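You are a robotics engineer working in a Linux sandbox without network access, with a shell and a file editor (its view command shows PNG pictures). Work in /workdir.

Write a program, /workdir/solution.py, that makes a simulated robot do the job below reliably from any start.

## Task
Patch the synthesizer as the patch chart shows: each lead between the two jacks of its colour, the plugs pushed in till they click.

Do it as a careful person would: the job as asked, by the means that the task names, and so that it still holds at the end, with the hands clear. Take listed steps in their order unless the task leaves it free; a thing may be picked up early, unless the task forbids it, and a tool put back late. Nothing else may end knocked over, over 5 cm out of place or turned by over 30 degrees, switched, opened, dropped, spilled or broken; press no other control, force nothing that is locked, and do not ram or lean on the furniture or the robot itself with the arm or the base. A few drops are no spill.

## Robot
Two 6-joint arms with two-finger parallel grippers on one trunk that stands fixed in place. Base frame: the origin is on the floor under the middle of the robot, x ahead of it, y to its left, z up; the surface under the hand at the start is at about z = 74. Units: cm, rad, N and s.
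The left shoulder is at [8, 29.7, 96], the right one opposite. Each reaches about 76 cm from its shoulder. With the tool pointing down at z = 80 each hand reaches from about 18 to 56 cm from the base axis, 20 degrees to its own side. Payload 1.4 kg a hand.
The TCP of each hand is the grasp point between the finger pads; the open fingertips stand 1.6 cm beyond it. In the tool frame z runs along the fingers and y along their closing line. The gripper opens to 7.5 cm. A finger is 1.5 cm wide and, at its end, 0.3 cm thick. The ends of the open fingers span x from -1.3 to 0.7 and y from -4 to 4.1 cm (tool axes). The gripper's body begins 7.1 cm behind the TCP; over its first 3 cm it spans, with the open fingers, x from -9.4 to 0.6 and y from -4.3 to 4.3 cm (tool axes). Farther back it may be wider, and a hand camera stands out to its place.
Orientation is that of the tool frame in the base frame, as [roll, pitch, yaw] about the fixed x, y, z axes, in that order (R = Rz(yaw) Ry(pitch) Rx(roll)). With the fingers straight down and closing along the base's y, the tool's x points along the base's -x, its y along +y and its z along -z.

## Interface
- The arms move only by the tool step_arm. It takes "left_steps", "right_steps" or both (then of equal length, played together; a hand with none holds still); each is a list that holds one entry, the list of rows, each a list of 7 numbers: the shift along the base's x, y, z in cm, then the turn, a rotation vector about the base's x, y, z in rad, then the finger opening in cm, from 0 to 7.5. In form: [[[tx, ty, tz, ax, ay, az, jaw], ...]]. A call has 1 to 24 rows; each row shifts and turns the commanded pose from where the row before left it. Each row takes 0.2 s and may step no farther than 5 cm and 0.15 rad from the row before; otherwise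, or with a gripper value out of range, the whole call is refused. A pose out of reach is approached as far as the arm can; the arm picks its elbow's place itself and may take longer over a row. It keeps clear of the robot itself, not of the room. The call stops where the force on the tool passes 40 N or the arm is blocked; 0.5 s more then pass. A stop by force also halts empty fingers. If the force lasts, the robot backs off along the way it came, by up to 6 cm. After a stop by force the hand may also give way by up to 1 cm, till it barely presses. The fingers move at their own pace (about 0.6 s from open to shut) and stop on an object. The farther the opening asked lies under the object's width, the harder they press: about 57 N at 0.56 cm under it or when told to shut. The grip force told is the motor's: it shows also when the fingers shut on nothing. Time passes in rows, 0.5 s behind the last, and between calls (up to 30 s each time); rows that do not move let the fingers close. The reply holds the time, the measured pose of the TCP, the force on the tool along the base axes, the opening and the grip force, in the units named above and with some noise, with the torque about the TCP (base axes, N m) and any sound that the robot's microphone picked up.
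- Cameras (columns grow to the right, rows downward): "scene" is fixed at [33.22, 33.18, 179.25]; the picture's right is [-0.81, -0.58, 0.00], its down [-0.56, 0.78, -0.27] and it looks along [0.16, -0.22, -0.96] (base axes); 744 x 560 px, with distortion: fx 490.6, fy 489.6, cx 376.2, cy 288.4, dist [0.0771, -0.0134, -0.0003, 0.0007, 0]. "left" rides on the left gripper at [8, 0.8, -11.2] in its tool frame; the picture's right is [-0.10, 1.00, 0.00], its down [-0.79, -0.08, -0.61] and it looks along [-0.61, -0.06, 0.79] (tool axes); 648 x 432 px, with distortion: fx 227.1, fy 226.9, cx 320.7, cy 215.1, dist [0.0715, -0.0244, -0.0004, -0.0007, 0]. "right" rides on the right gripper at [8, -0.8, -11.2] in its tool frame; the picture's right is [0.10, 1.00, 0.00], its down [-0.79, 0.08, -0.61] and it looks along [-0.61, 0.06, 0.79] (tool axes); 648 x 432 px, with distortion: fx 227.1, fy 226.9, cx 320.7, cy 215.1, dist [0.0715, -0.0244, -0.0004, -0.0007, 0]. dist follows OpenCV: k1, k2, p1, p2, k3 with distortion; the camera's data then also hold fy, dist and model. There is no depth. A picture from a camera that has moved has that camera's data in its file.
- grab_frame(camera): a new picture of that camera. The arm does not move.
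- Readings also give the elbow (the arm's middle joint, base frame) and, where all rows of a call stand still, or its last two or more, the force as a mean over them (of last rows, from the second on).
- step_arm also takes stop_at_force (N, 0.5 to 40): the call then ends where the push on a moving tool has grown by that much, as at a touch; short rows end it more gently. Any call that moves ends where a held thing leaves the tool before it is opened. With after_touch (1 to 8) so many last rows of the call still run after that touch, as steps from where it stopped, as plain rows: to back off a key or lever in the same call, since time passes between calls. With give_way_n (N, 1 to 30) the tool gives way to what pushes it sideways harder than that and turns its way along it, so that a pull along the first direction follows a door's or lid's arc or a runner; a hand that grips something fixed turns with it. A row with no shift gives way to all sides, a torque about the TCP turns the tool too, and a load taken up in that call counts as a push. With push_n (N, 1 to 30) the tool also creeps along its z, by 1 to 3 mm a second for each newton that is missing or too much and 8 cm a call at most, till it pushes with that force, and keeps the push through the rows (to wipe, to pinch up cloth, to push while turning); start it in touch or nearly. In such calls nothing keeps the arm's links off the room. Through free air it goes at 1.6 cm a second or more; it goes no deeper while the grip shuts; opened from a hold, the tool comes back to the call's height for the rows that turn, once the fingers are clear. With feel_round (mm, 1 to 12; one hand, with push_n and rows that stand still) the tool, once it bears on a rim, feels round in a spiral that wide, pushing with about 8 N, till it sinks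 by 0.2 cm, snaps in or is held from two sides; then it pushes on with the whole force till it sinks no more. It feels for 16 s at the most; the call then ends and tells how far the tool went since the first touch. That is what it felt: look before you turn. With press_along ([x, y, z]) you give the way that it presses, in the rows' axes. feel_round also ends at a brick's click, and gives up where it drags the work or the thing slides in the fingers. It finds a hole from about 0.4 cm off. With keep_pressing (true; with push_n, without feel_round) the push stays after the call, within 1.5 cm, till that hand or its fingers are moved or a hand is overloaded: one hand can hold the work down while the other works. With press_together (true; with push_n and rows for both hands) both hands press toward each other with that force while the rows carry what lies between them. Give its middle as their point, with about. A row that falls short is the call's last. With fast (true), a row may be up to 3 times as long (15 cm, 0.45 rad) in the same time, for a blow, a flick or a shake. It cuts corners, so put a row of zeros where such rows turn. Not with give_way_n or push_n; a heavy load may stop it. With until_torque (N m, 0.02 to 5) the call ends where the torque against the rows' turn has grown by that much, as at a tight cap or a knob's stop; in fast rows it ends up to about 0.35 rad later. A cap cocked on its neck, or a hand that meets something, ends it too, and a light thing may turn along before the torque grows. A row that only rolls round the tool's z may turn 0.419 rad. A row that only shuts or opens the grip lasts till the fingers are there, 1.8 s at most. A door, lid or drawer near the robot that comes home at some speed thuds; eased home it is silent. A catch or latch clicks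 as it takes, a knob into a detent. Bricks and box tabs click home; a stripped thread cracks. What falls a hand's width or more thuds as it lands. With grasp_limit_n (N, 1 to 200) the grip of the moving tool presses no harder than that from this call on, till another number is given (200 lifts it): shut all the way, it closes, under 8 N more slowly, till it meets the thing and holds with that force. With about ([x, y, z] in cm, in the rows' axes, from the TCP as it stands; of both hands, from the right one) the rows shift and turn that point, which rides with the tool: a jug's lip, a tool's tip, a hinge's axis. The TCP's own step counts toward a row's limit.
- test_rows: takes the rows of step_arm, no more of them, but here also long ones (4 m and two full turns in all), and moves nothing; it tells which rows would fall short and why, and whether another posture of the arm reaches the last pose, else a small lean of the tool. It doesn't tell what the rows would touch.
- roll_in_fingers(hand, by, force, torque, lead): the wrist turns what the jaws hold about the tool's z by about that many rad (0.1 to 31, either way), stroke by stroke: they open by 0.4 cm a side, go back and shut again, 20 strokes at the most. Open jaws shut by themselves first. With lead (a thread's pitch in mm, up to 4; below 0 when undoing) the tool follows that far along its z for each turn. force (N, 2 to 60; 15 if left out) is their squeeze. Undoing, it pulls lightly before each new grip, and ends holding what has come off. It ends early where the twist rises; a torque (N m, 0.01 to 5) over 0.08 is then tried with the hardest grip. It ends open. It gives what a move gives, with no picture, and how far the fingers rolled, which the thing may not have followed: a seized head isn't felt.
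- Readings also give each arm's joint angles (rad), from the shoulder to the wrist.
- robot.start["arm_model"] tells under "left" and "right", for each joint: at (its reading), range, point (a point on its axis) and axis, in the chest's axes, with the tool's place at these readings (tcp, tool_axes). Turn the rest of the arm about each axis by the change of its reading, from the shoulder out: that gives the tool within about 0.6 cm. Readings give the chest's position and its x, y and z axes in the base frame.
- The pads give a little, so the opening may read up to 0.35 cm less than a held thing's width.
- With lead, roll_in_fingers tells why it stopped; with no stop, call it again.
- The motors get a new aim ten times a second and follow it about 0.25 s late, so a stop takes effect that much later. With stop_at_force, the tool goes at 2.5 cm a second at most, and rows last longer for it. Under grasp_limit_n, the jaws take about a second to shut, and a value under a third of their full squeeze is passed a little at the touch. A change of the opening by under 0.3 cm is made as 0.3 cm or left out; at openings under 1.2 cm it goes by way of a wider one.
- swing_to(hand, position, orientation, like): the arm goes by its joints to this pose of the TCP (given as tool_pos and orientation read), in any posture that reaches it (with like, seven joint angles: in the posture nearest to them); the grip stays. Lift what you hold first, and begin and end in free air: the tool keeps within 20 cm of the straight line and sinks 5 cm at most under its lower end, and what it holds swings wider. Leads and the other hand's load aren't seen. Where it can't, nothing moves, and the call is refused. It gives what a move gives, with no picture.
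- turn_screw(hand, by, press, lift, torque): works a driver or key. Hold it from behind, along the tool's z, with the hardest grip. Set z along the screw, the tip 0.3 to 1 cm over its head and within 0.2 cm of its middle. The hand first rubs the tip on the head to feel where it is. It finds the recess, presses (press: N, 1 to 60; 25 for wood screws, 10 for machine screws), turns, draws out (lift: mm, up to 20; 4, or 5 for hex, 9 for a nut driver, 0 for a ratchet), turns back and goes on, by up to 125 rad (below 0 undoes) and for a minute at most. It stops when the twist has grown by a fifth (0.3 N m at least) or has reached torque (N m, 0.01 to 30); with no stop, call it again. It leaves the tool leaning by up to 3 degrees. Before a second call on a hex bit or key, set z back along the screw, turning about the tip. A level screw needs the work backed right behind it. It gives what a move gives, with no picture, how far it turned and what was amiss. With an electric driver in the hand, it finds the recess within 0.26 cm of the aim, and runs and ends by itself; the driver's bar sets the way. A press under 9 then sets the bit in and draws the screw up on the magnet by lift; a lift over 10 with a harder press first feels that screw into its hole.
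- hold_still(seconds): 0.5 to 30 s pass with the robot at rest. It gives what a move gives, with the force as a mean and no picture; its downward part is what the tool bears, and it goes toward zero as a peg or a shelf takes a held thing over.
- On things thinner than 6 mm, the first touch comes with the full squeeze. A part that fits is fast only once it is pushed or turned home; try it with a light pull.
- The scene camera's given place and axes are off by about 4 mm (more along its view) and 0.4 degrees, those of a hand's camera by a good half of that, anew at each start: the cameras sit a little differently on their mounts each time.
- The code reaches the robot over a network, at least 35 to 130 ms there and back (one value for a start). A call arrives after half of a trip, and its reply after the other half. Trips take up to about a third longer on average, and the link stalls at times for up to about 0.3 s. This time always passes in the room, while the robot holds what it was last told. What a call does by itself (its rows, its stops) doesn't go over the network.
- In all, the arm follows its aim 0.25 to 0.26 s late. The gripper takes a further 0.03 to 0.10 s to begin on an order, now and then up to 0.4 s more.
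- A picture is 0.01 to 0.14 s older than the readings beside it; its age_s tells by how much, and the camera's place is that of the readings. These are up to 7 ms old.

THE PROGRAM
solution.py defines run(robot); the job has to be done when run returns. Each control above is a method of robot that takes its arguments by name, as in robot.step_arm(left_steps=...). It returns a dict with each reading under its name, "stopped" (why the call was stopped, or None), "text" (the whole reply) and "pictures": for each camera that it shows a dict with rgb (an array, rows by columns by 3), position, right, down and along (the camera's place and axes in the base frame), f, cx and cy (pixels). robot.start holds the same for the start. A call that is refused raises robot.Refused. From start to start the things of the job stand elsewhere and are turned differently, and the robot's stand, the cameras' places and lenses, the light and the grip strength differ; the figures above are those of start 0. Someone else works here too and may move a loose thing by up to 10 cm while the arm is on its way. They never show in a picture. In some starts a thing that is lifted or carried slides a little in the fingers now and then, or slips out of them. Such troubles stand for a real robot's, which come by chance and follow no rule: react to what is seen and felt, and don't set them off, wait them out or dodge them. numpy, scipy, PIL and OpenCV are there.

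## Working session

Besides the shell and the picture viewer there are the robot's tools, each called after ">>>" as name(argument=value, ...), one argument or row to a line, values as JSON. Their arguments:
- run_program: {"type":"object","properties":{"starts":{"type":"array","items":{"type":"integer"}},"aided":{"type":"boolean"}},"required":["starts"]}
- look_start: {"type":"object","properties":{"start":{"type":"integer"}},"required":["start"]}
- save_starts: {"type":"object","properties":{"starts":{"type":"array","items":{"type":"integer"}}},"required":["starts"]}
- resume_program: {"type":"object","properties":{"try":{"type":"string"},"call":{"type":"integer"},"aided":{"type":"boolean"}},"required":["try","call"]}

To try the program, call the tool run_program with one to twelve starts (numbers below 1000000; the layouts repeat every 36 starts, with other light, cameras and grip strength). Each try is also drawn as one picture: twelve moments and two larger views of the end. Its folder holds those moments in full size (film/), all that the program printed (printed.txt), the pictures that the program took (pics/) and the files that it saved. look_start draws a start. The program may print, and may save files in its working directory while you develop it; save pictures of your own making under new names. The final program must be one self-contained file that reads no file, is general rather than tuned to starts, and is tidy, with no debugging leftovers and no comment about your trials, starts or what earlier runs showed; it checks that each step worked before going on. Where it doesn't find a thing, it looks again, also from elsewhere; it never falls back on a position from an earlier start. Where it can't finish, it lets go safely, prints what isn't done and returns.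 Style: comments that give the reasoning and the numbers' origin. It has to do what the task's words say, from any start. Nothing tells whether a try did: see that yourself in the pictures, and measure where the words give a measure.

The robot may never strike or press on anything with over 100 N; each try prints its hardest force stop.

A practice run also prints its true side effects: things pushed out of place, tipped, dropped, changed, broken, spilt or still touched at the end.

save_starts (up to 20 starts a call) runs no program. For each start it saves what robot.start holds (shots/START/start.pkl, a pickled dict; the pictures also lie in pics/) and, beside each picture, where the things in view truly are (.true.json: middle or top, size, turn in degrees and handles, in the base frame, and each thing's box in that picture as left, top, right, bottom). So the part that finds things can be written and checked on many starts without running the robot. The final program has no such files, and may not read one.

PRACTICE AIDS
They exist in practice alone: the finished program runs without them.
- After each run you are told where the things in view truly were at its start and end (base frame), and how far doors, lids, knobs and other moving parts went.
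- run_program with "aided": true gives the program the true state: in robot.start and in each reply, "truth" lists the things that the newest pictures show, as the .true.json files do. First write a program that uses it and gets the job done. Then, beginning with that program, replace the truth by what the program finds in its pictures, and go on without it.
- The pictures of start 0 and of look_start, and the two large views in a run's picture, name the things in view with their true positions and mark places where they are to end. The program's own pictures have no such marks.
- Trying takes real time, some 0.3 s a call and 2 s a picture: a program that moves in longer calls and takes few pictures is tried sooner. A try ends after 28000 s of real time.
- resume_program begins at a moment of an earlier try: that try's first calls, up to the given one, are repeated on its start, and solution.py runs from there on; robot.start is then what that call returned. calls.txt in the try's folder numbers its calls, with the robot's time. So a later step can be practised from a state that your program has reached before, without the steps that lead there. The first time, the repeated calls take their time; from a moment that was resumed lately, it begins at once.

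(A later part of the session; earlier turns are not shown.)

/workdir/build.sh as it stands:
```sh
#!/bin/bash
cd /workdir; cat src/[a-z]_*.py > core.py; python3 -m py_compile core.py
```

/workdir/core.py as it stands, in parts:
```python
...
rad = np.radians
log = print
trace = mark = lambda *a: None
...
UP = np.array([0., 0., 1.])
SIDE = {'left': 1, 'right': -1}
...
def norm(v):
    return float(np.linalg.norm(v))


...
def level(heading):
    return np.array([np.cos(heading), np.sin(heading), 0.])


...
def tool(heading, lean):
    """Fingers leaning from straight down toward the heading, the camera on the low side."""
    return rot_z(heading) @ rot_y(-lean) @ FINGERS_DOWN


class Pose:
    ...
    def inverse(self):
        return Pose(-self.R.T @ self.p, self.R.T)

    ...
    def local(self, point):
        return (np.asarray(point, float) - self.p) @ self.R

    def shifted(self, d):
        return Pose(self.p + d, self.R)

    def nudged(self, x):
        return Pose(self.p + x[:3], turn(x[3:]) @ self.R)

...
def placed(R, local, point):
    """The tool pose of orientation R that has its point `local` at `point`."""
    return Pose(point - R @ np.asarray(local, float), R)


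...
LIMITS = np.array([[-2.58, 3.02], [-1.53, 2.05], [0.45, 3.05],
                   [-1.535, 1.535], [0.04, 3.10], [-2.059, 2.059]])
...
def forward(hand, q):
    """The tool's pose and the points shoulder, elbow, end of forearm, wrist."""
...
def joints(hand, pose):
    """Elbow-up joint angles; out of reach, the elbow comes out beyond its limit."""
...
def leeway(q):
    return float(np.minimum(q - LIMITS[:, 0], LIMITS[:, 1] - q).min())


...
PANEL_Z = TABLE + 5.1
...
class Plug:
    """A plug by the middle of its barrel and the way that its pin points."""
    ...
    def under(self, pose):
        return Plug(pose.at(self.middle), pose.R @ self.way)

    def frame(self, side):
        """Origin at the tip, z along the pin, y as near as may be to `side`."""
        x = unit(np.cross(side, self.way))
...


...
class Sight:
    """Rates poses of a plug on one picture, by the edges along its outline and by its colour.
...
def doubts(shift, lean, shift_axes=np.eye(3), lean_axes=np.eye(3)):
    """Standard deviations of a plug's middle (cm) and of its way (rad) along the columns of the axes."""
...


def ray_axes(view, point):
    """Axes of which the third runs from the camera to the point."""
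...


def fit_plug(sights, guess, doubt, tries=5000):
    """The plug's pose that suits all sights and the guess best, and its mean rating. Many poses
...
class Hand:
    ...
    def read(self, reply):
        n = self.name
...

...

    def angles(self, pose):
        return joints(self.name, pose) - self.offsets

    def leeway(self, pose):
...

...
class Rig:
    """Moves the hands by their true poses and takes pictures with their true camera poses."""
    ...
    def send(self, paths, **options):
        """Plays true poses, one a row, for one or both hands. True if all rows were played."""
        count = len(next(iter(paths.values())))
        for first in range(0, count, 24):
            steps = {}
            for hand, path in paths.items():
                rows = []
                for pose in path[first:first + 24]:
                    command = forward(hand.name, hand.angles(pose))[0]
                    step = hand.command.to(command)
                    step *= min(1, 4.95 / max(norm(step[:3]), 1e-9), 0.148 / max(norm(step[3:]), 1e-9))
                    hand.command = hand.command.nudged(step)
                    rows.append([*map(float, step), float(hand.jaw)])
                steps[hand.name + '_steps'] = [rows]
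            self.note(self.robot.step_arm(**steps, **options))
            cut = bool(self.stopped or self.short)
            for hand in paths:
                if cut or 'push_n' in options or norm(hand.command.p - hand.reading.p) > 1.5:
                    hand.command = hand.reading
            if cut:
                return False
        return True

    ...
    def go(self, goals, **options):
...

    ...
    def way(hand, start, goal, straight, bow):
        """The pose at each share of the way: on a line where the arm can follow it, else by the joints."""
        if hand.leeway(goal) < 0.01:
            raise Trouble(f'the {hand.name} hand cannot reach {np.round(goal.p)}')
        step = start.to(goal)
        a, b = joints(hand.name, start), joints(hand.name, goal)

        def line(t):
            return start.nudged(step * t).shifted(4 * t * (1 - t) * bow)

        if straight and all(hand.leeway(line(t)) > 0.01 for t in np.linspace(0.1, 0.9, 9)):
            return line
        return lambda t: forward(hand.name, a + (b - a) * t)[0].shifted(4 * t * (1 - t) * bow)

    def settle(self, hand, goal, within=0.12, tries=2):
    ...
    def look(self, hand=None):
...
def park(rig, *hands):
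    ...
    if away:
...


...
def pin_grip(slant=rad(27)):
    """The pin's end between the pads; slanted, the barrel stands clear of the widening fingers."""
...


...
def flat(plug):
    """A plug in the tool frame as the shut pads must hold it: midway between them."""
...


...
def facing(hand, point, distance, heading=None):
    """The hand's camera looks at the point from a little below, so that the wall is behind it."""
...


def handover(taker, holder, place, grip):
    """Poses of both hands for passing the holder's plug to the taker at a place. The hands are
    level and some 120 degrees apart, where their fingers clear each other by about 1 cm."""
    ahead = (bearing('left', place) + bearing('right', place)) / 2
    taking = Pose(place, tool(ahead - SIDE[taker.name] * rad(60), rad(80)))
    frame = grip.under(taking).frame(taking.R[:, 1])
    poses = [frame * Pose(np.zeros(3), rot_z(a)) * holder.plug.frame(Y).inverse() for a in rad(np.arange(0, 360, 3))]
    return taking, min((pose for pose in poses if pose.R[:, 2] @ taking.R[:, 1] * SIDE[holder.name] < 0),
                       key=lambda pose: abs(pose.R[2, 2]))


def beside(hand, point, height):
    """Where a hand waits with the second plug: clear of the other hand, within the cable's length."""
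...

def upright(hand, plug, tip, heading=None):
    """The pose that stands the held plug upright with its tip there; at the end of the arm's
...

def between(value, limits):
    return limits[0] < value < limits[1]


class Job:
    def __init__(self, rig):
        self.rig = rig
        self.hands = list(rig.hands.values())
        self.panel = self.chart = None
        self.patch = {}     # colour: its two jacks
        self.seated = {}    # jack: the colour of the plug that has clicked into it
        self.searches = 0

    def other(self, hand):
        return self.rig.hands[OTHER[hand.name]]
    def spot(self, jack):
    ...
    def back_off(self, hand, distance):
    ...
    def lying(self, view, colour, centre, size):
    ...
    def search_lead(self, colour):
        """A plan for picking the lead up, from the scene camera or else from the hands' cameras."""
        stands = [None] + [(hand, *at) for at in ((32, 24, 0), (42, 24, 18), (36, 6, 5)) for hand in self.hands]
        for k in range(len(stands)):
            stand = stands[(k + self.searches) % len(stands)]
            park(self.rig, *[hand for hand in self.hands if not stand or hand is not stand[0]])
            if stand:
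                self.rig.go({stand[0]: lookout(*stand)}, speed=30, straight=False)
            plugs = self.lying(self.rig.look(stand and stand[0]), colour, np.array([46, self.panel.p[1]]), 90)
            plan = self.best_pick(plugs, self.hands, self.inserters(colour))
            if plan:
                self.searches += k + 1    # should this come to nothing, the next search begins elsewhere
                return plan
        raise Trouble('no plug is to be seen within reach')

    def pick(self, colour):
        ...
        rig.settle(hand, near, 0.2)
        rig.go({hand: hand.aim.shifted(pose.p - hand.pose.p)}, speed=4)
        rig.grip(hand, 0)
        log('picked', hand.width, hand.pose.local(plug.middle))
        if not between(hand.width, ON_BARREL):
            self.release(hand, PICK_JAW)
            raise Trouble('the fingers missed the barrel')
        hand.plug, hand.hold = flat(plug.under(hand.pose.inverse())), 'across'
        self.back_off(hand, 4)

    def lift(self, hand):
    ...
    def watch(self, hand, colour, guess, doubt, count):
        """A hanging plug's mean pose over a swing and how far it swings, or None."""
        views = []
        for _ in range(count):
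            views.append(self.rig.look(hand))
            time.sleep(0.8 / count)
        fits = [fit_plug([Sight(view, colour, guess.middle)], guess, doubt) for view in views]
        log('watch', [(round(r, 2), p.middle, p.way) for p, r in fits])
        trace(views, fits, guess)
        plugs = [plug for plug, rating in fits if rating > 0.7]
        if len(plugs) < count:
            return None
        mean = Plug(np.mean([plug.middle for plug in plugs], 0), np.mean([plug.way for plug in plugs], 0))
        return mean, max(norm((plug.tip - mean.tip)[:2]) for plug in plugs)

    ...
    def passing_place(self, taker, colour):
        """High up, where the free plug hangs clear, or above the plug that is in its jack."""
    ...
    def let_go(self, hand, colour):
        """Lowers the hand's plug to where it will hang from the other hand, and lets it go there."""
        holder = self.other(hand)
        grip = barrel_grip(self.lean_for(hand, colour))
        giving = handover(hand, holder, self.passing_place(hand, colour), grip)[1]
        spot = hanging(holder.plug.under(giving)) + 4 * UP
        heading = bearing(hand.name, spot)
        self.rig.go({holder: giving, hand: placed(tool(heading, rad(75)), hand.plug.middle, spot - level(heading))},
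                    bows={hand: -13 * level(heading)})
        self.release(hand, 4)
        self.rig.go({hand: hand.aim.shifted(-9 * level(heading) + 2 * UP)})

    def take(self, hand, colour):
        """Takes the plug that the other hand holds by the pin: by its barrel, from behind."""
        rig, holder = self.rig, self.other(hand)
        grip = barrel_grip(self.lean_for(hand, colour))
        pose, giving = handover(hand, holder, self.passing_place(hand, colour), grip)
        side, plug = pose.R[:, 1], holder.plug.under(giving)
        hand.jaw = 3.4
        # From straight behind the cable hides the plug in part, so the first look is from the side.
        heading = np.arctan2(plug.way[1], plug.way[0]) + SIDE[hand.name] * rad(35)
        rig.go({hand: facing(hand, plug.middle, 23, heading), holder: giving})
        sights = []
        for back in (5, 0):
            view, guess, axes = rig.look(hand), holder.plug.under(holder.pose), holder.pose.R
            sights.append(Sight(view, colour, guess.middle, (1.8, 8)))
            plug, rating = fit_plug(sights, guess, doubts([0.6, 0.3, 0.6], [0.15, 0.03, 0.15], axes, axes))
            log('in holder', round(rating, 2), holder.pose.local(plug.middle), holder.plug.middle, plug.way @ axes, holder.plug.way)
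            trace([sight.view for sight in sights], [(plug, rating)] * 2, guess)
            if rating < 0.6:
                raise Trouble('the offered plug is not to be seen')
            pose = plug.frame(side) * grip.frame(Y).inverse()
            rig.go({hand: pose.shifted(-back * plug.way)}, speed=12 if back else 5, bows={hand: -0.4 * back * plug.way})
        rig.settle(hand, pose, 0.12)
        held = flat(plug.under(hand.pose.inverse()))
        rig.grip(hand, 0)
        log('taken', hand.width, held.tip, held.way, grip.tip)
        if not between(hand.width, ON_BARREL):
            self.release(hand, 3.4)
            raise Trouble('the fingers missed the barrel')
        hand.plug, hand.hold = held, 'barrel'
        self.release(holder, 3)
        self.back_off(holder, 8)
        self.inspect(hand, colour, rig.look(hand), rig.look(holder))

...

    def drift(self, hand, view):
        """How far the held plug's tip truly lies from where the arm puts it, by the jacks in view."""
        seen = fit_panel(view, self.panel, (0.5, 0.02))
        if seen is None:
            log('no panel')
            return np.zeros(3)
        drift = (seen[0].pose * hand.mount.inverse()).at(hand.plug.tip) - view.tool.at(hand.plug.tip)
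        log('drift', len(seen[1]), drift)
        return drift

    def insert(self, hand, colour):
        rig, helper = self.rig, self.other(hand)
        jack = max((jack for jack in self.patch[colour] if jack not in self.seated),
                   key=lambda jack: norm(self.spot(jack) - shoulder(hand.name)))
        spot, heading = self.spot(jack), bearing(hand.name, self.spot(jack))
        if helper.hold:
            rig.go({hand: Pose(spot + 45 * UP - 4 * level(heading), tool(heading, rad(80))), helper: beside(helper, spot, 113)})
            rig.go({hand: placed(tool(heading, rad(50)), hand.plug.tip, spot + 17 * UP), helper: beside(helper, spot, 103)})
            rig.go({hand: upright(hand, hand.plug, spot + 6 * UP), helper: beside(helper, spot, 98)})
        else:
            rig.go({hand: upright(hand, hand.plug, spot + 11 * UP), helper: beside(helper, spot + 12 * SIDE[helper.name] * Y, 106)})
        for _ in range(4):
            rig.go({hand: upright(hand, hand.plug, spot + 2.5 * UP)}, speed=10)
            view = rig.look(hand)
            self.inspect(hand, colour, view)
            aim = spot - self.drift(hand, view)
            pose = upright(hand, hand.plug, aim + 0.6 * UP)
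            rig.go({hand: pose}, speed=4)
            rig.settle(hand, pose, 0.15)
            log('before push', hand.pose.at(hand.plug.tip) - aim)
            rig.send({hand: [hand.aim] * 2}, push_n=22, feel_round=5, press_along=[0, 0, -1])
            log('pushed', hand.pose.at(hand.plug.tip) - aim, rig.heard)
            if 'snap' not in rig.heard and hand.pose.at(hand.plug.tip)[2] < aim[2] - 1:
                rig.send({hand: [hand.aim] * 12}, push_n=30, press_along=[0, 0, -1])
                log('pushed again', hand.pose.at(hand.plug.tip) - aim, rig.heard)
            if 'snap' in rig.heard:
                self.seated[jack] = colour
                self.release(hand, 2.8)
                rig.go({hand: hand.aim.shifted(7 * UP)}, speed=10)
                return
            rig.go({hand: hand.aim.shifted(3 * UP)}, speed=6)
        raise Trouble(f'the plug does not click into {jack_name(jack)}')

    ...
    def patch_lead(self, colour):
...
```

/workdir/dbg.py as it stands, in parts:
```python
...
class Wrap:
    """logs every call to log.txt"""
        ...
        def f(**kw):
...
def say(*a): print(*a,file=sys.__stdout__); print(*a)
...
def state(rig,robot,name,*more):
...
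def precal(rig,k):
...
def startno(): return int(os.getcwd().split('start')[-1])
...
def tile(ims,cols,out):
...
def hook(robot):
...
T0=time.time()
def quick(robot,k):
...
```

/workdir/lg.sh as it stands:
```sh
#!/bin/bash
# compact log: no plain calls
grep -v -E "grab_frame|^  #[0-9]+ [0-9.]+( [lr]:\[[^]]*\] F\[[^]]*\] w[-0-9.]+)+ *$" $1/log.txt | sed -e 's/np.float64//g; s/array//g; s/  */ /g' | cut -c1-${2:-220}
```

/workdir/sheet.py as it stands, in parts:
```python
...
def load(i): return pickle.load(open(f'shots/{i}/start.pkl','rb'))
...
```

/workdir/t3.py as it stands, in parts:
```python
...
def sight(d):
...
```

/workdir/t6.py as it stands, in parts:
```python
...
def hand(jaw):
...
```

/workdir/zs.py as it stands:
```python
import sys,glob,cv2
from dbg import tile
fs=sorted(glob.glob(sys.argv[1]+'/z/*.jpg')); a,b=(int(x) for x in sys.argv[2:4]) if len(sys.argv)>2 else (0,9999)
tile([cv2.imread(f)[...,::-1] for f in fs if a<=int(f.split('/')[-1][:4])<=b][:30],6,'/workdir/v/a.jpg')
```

View /workdir/v/a.jpg

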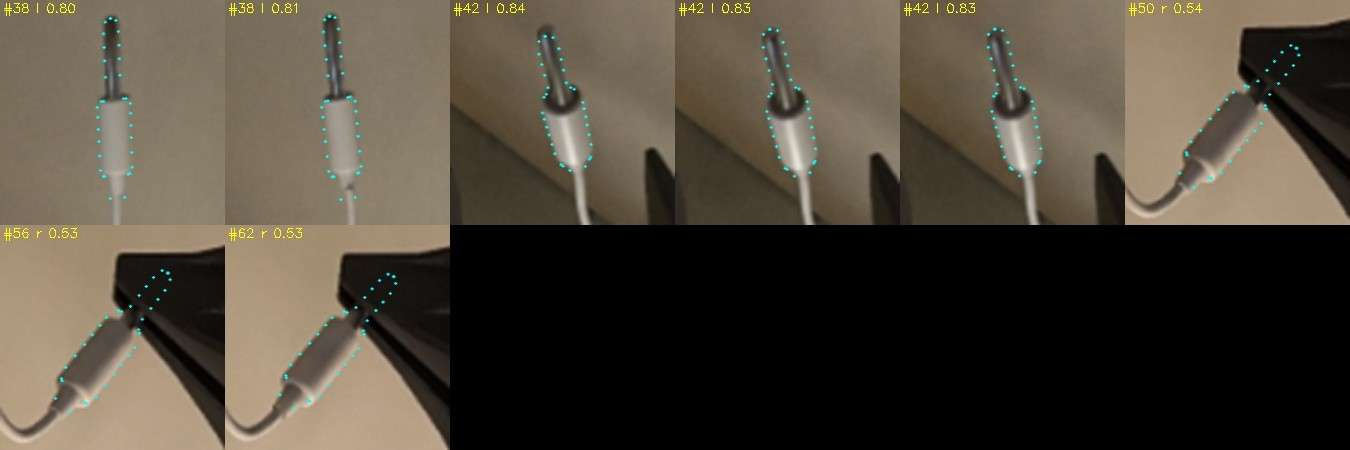

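```bash
cd /workdir && ./lg.sh runs/021_start0 170 | sed -n '1,44p'; grep -E "^  #(6[5-9]|7[0-9]|8[0-6]) " runs/021_start0/log.txt | cut -c1-100; python3 zs.py runs/021_start0 40 106
```

```text
STATE pink 0 [('left', None), ('right', None)] t 0 real 0
 #1 1.7 l:[30.42, 30.59, 104.55] F[-1.4, -0.1, -1.4] w7.49 r:[32.06, -16.55, 103.64] F[-3.6, -1.6, -3.2] w7.49 {'left hand out of reach, approached as fa': 'row 5 (row 5:
lying pink [((1.09), ([ 40.94, -22.77, 74.7 ])), ((1.07), ([ 36.76, -22.81, 74.7 ])), ((1.01), ([ 36.73, -23.28, 74.7 ]))]
 #3 3.5 l:[30.26, 31.34, 104.8] F[1.1, -0.3, 0.2] w7.49 {'left hand out of reach, approached as fa': 'row 2 (row 2: joint 4 at its end (1 is at the shoulder); short by 2.
 #4 5.0 r:[32.28, -16.49, 104.11] F[-2.9, -1.3, -2.3] w2.74 {'right hand out of reach, approached as f': 'row 2 (row 2: joint 4 at its end (1 is at the shoulder); short b
pink lead: a move fell short (out of reach)
 #5 6.5 l:[30.27, 31.34, 104.8] F[1.5, -0.6, -0.9] w7.49 r:[32.29, -16.49, 104.12] F[-2.2, -1.0, -1.8] w2.74 {'seconds': 1.0} 
STATE pink 7 [('left', None), ('right', None)] t 8.6 real 12
 #8 9.6 r:[32.66, -18.4, 104.51] F[0.1, -0.1, 0.4] w3.04 {'right hand out of reach, approached as f': 'row 2 (row 2: joint 4 at its end (1 is at the shoulder); short by 1
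lying pink [((1.03), ([ 36.17, -22.35, 74.7 ])), ((1.02), ([ 40.31, -22.19, 74.7 ]))]
 #11 12.7 l:[32.48, 32.18, 106.02] F[-3.4, -1.2, -2.7] w7.49 {'left hand out of reach, approached as fa': 'row 4 (row 4: joint 4 at its end (1 is at the shoulder); short 
 #12 13.7 r:[32.74, -18.36, 104.63] F[-1.9, -1.1, -2.0] w2.74 {'right hand out of reach, approached as f': 'row 2 (row 2: joint 4 at its end (1 is at the shoulder); short
pink lead: a move fell short (out of reach)
 #13 15.3 l:[32.48, 32.18, 106.03] F[-0.8, -0.5, -1.3] w7.49 r:[32.74, -18.36, 104.63] F[-0.6, -0.3, -1.3] w2.74 {'seconds': 1.0} 
STATE pink 15 [('left', None), ('right', None)] t 17.3 real 23
 #16 18.3 l:[31.78, 34.21, 106.55] F[4.6, 0.8, 3.5] w7.49 {'left hand out of reach, approached as fa': 'row 2 (row 2: joint 4 at its end (1 is at the shoulder); short by 
lying pink [((1.02), ([ 40.95, -22.87, 74.7 ])), ((1.01), ([ 36.75, -22.88, 74.7 ]))]
 #19 21.0 l:[30.7, 37.14, 107.05] F[-1.3, -0.6, -0.9] w7.49 {'left hand out of reach, approached as fa': 'row 2 (row 2: joint 4 at its end (1 is at the shoulder); short b
 #20 22.4 r:[34.33, -23.55, 104.76] F[3.3, 0.8, 1.1] w2.74 {'right hand out of reach, approached as f': 'row 4 (row 4: joint 4 at its end (1 is at the shoulder); short by
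pink lead: a move fell short (out of reach)
 #21 24.0 l:[30.71, 37.12, 107.06] F[-0.6, -0.5, -0.7] w7.49 r:[34.29, -23.54, 104.71] F[1.6, 2.0, 0.6] w2.74 {'seconds': 1.0} 
STATE pink 23 [('left', None), ('right', None)] t 26.0 real 36
 #24 27.0 r:[34.24, -26.25, 105.31] F[1.0, 0.0, -1.2] w3.04 {'right hand out of reach, approached as f': 'row 2 (row 2: joint 4 at its end (1 is at the shoulder); short b
lying pink []
lying pink [((1.06), ([ 41.06, -22.63, 74.7 ]))]
lying pink [((1.04), ([ 40.92, -22.9 , 74.7 ])), ((1.03), ([ 36.68, -22.93, 74.7 ])), ((0.98), ([ 40.89, -22.96, 74.7 ]))]
picked 1.25 [-0.09 -0.01 1.08]
STATE pink 35 [('left', None), ('right', 'across')] t 43.6 real 63
watch [(1.05, ([ 49.27, -12.14, 119.02]), ([-0.06, -0.05, -1. ])), (1.06, ([ 49.68, -11.96, 118.96]), ([-0.06, -0.03, -1. ]))]
watch [(0.96, ([ 49.29, -11.39, 118.98]), ([-0.08, -0.05, -1. ])), (0.97, ([ 49.3 , -11.38, 118.98]), ([-0.08, -0.04, -1. ])), (0.97, ([ 49.3 , -11.39, 118.97]), ([-0.08,
swing 0.03405180736000611
caught 0.49
STATE pink 47 [('left', 'pin'), ('right', 'across')] t 65.5 real 120
STATE pink 50 [('left', 'pin'), ('right', None)] t 72.0 real 142
in holder 1.07 [-3.73 0.04 1.94] [-4.1 0. 2.03] [ 0.91 0.01 -0.42] [ 0.9 -0. -0.44]
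in holder 1.06 [-3.86 -0.12 1.95] [-4.1 0. 2.03] [ 0.91 0.01 -0.42] [ 0.9 -0. -0.44]
taken 1.25 [ 2.27 -0. 4.58] [ 0.53 -0. 0.85] [2.31 0. 4.58]
in hand 1.06 [2.29 0.12 4.66] [ 2.27 -0. 4.58] [0.58 0.02 0.81] [ 0.53 -0. 0.85]
STATE pink 61 [('left', None), ('right', 'barrel')] t 82.3 real 172
watch [(1.12, ([ 44.44, -10.48, 117.67]), ([ 0.2 , 0.32, -0.92])), (1.12, ([ 44.7 , -10.08, 117.69]), ([ 0.22, 0.33, -0.92]))]
watch [(1.05, ([ 44.13, -9.46, 117.6 ]), ([ 0.35, 0.16, -0.92])), (1.05, ([ 44.05, -9.54, 117.61]), ([ 0.36, 0.15, -0.92])), (1.04, ([ 44.04, -9.54, 117.6 ]), ([ 0.36, 0.
swing 0.08551833892054755
caught 0.49
STATE pink 70 [('left', 'pin'), ('right', 'barrel')] t 94.0 real 210
  #65 89.8 l:[40.54, -4.96, 115.17] F[-1.4, 0.8, 0.7] w5.02  
  #66 grab_frame {'camera': 'left'}
  #67 grab_frame {'camera': 'left'}
  #68 grab_frame {'camera': 'left'}
  #69 92.6 l:[44.63, -8.96, 115.2] F[-2.2, 3.6, 0.1] w5.02  
  #70 94.0 l:[44.72, -8.96, 115.09] F[-0.9, 0.5, 1.1] w0.49  
  #71 96.8 l:[43.88, 18.32, 114.44] F[-0.6, -0.6, 0.1] w0.49 r:[48.24, 4.07, 125.23] F[-0.9, 0.0, 0.
  #72 98.9 l:[43.72, 18.37, 104.33] F[0.0, -1.0, 0.7] w0.49 r:[50.0, 5.66, 101.78] F[1.3, -0.2, 0.8]
  #73 100.2 l:[43.87, 18.44, 99.21] F[-1.0, -0.2, 1.4] w0.49 r:[51.1, 6.51, 90.84] F[0.8, 0.6, -0.8]
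  #74 101.3 r:[51.22, 6.53, 87.5] F[6.6, 5.6, 0.6] w1.25  
  #75 grab_frame {'camera': 'right'}
  #76 102.7 r:[51.57, 6.88, 86.07] F[6.6, 6.2, -0.3] w1.25  
  #77 103.5 r:[51.29, 6.74, 85.71] F[-1.4, 0.5, 0.9] w1.25  
  #78 104.2 r:[51.25, 6.54, 85.76] F[-3.6, -1.0, 2.0] w1.25  
  #79 122.5 r:[51.43, 6.25, 84.36] F[-4.0, -0.9, 8.6] w1.25 {'push_n': 22, 'feel_round': 5, 'press_a
  #80 123.7 r:[50.14, 4.76, 85.25] F[0.1, 2.1, -0.7] w1.25  
  #81 124.8 r:[50.9, 5.73, 87.07] F[-6.7, -5.8, 0.1] w1.25  
  #82 grab_frame {'camera': 'right'}
  #83 126.1 r:[50.9, 5.88, 85.26] F[-1.6, -2.7, 0.8] w1.25  
  #84 126.9 r:[51.1, 6.3, 85.41] F[-6.8, -5.5, -0.8] w1.25  
  #85 127.7 r:[51.05, 6.52, 85.3] F[2.8, 0.7, 0.4] w1.25  
  #86 145.8 r:[51.51, 6.94, 81.73] F[-1.3, -2.2, 4.5] w1.25 {'push_n': 22, 'feel_round': 5, 'press_a
```

View /workdir/v/a.jpg

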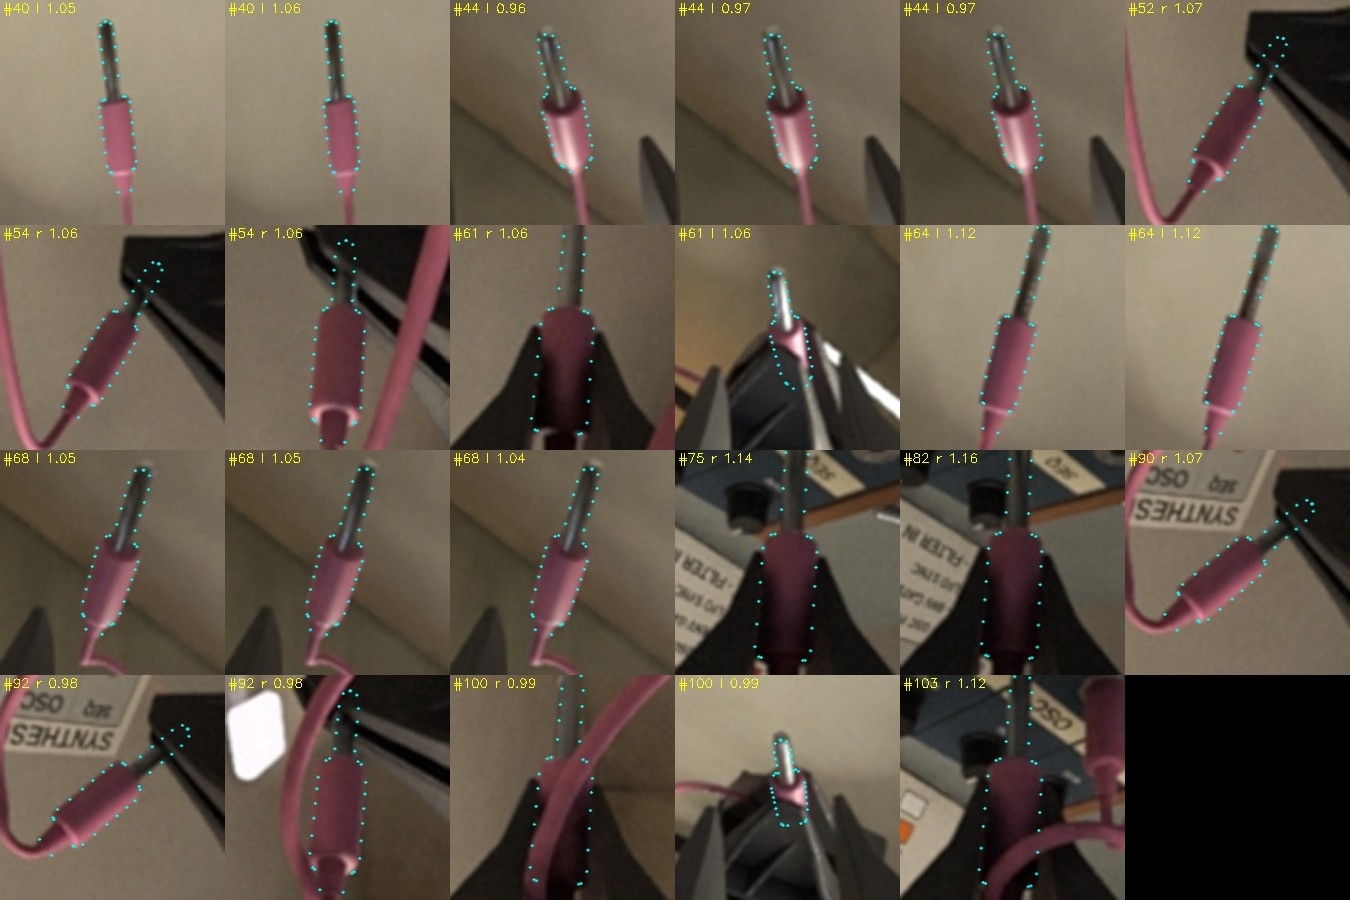

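```bash
cd /workdir && ls runs/021_start0/pics | tr '\n' ' ' | cut -c1-900; python3 - <<'E'
import cv2,glob
from dbg import *
fs=sorted(glob.glob('runs/021_start0/pics/*.png'))
sel=[f for f in fs if int(f.split('/')[-1][:3])>=102][:4]; print(sel)
tile([cv2.imread(f)[...,::-1] for f in sel],2,'v/a.jpg')
E
```

```text
000_left.json 000_left.png 000_right.json 000_right.png 000_scene.json 000_scene.png 002_scene.json 002_scene.png 011_left.json 011_left.png 021_right.json 021_right.png 030_left.json 030_left.png 034_right.json 034_right.png 037_right.json 037_right.png 047_left.json 047_left.png 048_left.json 048_left.png 051_left.json 051_left.png 052_left.json 052_left.png 053_left.json 053_left.png 063_right.json 063_right.png 066_right.json 066_right.png 073_right.json 073_right.png 074_left.json 074_left.png 076_left.json 076_left.png 077_left.json 077_left.png 080_left.json 080_left.png 081_left.json 081_left.png 082_left.json 082_left.png 091_right.json 091_right.png 100_right.json 100_right.png 109_right.json 109_right.png 112_right.json 112_right.png 119_right.json 119_right.png 120_left.json 120_left.png 124_right.json 124_right.png 133_left.json 133_left.png 144_right.json 144_right.png 151_
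['runs/021_start0/pics/109_right.png', 'runs/021_start0/pics/112_right.png', 'runs/021_start0/pics/119_right.png', 'runs/021_start0/pics/120_left.png']
```

View /workdir/v/a.jpg

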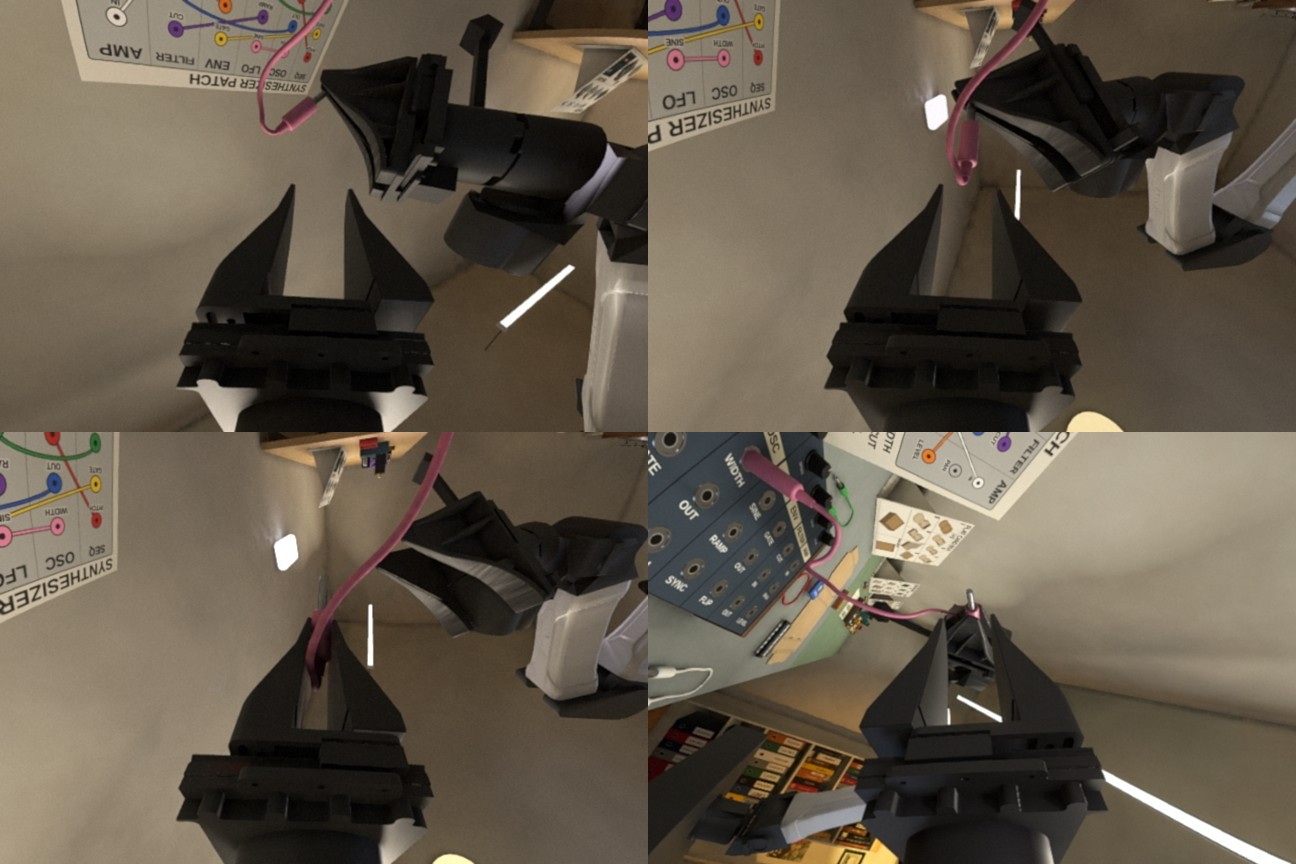

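```bash
cd /workdir && python3 - <<'E'
import cv2,glob
from dbg import *
P='runs/021_start0/pics/'
a=cv2.imread(P+'124_right.png'); b=cv2.imread(P+'133_left.png'); c=cv2.imread(P+'144_right.png'); d=cv2.imread(P+'151_left.png') if glob.glob(P+'151_left.png') else a
print(glob.glob(P+'15*.png'),glob.glob(P+'1[6-9]*.png'))
tile([x[...,::-1] for x in (a,b,c,d)],2,'v/a.jpg')
E
```

```text
['runs/021_start0/pics/151_scene.png', 'runs/021_start0/pics/159_left.png'] ['runs/021_start0/pics/168_right.png']
```

View /workdir/v/a.jpg

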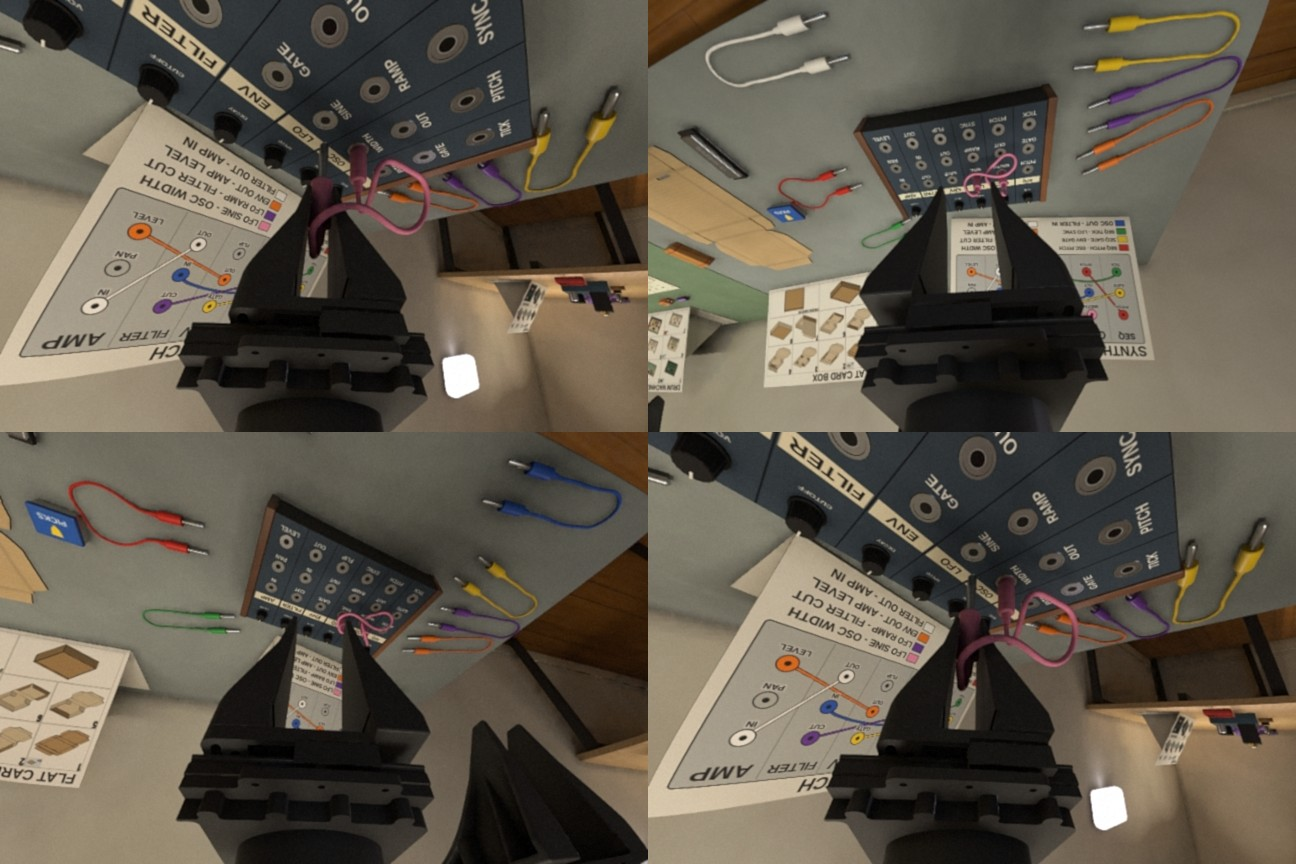

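```bash
cd /workdir && python3 - <<'E'
s=open('src/e_rig.py').read()
s=s.replace("command = forward(hand.name, hand.angles(pose))[0]","command = forward(hand.name, np.clip(hand.angles(pose), *(LIMITS + [0.01, -0.01]).T))[0]")
s=s.replace("""        return lambda t: forward(hand.name, a + (b - a) * t)[0].shifted(4 * t * (1 - t) * bow)
""","""
        def arc(t):
            pose = forward(hand.name, a + (b - a) * t)[0].shifted(4 * t * (1 - t) * bow)
            return forward(hand.name, np.clip(hand.angles(pose), *(LIMITS + [0.03, -0.03]).T) + hand.offsets)[0]

        return arc
""".lstrip(' ') if False else """        return arc
""")
s=s.replace("""        if straight and all(hand.leeway(line(t))""","""        def arc(t):
            pose = forward(hand.name, a + (b - a) * t)[0].shifted(4 * t * (1 - t) * bow)
            return forward(hand.name, hand.angles(pose, True) + hand.offsets)[0]

        if straight and all(hand.leeway(line(t))""")
s=s.replace("np.clip(hand.angles(pose), *(LIMITS + [0.01, -0.01]).T)","hand.angles(pose, True)")
s=s.replace("""    def angles(self, pose):
        return joints(self.name, pose) - self.offsets
""","""    def angles(self, pose, within_limits=False):
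        q = joints(self.name, pose) - self.offsets
        return np.clip(q, LIMITS[:, 0] + 0.01, LIMITS[:, 1] - 0.01) if within_limits else q
""")
open('src/e_rig.py','w').write(s)

s=open('src/h_job.py').read()
def rep(a,b,new):
    global s
    i=s.index(a); j=s.index(b,i) if b else len(s); s=s[:i]+new+s[j:]
s=s.replace('''def between(value''','''def made_out(colour, rating):
    """For a plug that is known to be near. The white one has only its outline to go by."""
    return rating > (0.42 if colour == 'white' else 0.65)


def between(value''')
s=s.replace("if rating > 0.7]","if made_out(colour, rating)]").replace("if rating < 0.6:\n","if not made_out(colour, rating):\n")
rep("        self.inspect(hand, colour, rig.look(hand), rig.look(holder))","    def drift(",'''
    def inspect(self, hand, colour, spot):
        """Shows the held plug to the other hand's camera, above the spot, and fits it to both views."""
        rig, helper = self.rig, self.other(hand)
        place = np.array([max(spot[0], 39), spot[1], PANEL_Z + 23])
        pose = handover(hand, helper, place, hand.plug, pin_grip())[0]
        rig.go({hand: pose, helper: beside(helper, spot, 103)})
        plug = hand.plug.under(pose)
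        heading = np.arctan2(plug.way[1], plug.way[0]) + SIDE[hand.name] * rad(100)
        rig.go({helper: facing(helper, plug.tip, 24, heading)})
        views, guess, axes = [rig.look(hand), rig.look(helper)], hand.plug.under(hand.pose), hand.pose.R
        plug, rating = fit_plug([Sight(view, colour, guess.middle, (0, 3.8)) for view in views], guess,
                                doubts([0.5, 0.1, 0.5], [0.15, 0.02, 0.15], axes, axes))
        trace(views, [(plug, rating)] * len(views), guess)
        log('inspected', round(rating, 2), hand.pose.local(plug.tip), hand.plug.tip, plug.way @ axes, hand.plug.way)
        if made_out(colour, rating):
            hand.plug = flat(plug.under(hand.pose.inverse()))
        rig.go({helper: beside(helper, spot, 103)})

    def slide(self, hand, colour, view):
        """How far the held plug lies from where it is thought to be, across the camera's line of sight."""
        guess = hand.plug.under(view.tool)
        plug, rating = fit_plug([Sight(view, colour, guess.middle, (0, 6.2))], guess,
                                doubts([0.25, 0.25, 0], [0, 0, 0], ray_axes(view, guess.middle)), 500)
        trace([view], [(plug, rating)], guess)
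        log('slide', round(rating, 2), (plug.middle - guess.middle) @ view.tool.R)
        return (plug.middle - guess.middle) @ view.tool.R

    # ------------------------------------------------------------ plugging in

''')
rep("        if helper.hold:\n            rig.go({hand: Pose(spot + 45","            pose = upright(hand, hand.plug, aim + 0.6 * UP)",'''        if hand.pose.p[2] > 125:
            rig.go({hand: Pose(spot + 45 * UP - 4 * level(heading), tool(heading, rad(80))), helper: beside(helper, spot, 113)})
            rig.go({hand: placed(tool(heading, rad(50)), hand.plug.tip, spot + 17 * UP), helper: beside(helper, spot, 103)})
        doubted = False
        for _ in range(5):
            if doubted:
                self.inspect(hand, colour, spot)
            aside = beside(helper, spot, 98) if helper.hold else beside(helper, spot + 12 * SIDE[helper.name] * Y, 106)
            rig.go({hand: upright(hand, hand.plug, spot + 9 * UP), helper: aside})
            rig.go({hand: upright(hand, hand.plug, spot + 2.5 * UP)}, speed=10)
            view = rig.look(hand)
            slide = self.slide(hand, colour, view)
            if norm(slide) > 0.3 and not doubted:
                doubted = True
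                rig.go({hand: hand.aim.shifted(6 * UP)})
                continue
            hand.plug = Plug(hand.plug.middle + slide * min(1, 0.2 / max(norm(slide), 0.01)), hand.plug.way)
            aim = spot - self.drift(hand, view)
''')
s=s.replace('''            rig.go({hand: hand.aim.shifted(3 * UP)}, speed=6)
''','''            doubted = True
            rig.go({hand: upright(hand, hand.plug, aim + 3 * UP)}, speed=6)
            rig.go({hand: upright(hand, hand.plug, aim + 9 * UP)})
''')
s=s.replace("giving = handover(hand, holder, self.passing_place(hand, colour), grip)[1]","giving = handover(hand, holder, self.passing_place(hand, colour), grip, holder.plug)[1]")
s=s.replace("pose, giving = handover(hand, holder, self.passing_place(hand, colour), grip)","pose, giving = handover(hand, holder, self.passing_place(hand, colour), grip, holder.plug)")
s=s.replace("        plugs = self.lying(self.rig.look(stand","        plugs = self.lying(self.rig.look(stand")
s=s.replace("        self.back_off(hand, 4)\n","        self.searches = 0\n        self.back_off(hand, 4)\n")
open('src/h_job.py','w').write(s)
s=open('src/g_plan.py').read()
s=s.replace("def handover(taker, holder, place, grip):","def handover(taker, holder, place, grip, held):").replace("holder.plug.frame(Y).inverse() for a","held.frame(Y).inverse() for a")
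open('src/g_plan.py','w').write(s)
E
./build.sh; sed -n '/def way(/,/def settle/p' src/e_rig.py
cat > solution.py <<'E'
import sys; sys.path.insert(0,'/workdir')
from dbg import *
from core import *
A='green orange red white blue yellow purple pink'.split(); B='pink yellow purple blue red white orange green'.split()
def run(robot):
    k=startno(); robot=Wrap(robot); hook(robot); job=quick(robot,k)
    try:
        for c in (B if k in (2,7) else A): job.patch_lead(c)
    except Trouble as e: say('gave up',c,e); return
    park(job.rig); job.rig.look(); say('done',robot.t,round(time.time()-T0))
E
cat > dry.py <<'E'
# kinematic check of parking etc. without the simulator
from dbg import *
from core import *
from scipy.spatial.transform import Rotation as Ro
class Fake:
    def __init__(s,k):
        s.start=pickle.load(open(f'shots/{k}/start.pkl','rb')); s.state={k:v for k,v in s.start.items() if k!='pictures'}; s.state['stopped']=None; s.t=0; s.trail=[]
    def step_arm(s,**kw):
        for n in ('left','right'):
            if n+'_steps' in kw:
                p=Pose(s.state[n+'_tool_pos'],Ro.from_euler('xyz',s.state[n+'_orientation']).as_matrix())
                for r in kw[n+'_steps'][0]:
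                    p=p.nudged(np.array(r[:6])); s.trail.append((n,p))
                    if leeway(joints(n,p))<-0.005: print('LIMIT',n,p.p,joints(n,p))
                s.state[n+'_tool_pos']=p.p; s.state[n+'_orientation']=Ro.from_matrix(p.R).as_euler('xyz'); rows=len(kw[n+'_steps'][0])
        s.t+=0.2*rows+0.6
        return s.state
if __name__=='__main__':
    r=Fake(0); rig=Rig(r); precal(rig,0); park(rig); print(r.t,[p.p.round() for n,p in r.trail if n=='right'][::2]); r.trail=[]
    R=rig.hands['right']; rig.go({R:Pose([42,-23,84],tool(2,0))},straight=False,bows={R:12*UP}); print(r.t,[p.p.round() for n,p in r.trail if n=='right'][::2])
E
python3 dry.py
```

```text
    def way(hand, start, goal, straight, bow):
        """The pose at each share of the way: on a line where the arm can follow it, else by the joints."""
        if hand.leeway(goal) < 0.01:
            raise Trouble(f'the {hand.name} hand cannot reach {np.round(goal.p)}')
        step = start.to(goal)
        a, b = joints(hand.name, start), joints(hand.name, goal)

        def line(t):
            return start.nudged(step * t).shifted(4 * t * (1 - t) * bow)

        def arc(t):
            pose = forward(hand.name, a + (b - a) * t)[0].shifted(4 * t * (1 - t) * bow)
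            return forward(hand.name, hand.angles(pose, True) + hand.offsets)[0]

        if straight and all(hand.leeway(line(t)) > 0.01 for t in np.linspace(0.1, 0.9, 9)):
            return line
        return arc

    def settle(self, hand, goal, within=0.12, tries=2):
4.6 [array([27., -7., 98.]), array([ 29., -10., 100.]), array([ 32., -16., 104.]), array([ 35., -24., 106.]), array([ 35., -32., 108.]), array([ 31., -39., 108.]), array([ 26., -44., 107.]), array([ 20., -48., 105.]), array([ 15., -50., 102.]), array([ 12., -51., 100.])]
11.799999999999999 [array([ 12., -51., 100.]), array([ 14., -51., 102.]), array([ 17., -52., 105.]), array([ 20., -51., 106.]), array([ 23., -51., 107.]), array([ 27., -49., 107.]), array([ 30., -48., 106.]), array([ 31., -47., 106.]), array([ 32., -46., 105.]), array([ 35., -44., 104.]), array([ 37., -40., 101.]), array([ 40., -36.,  98.]), array([ 42., -32.,  93.]), array([ 43., -27.,  88.]), array([ 43., -24.,  85.])]
```

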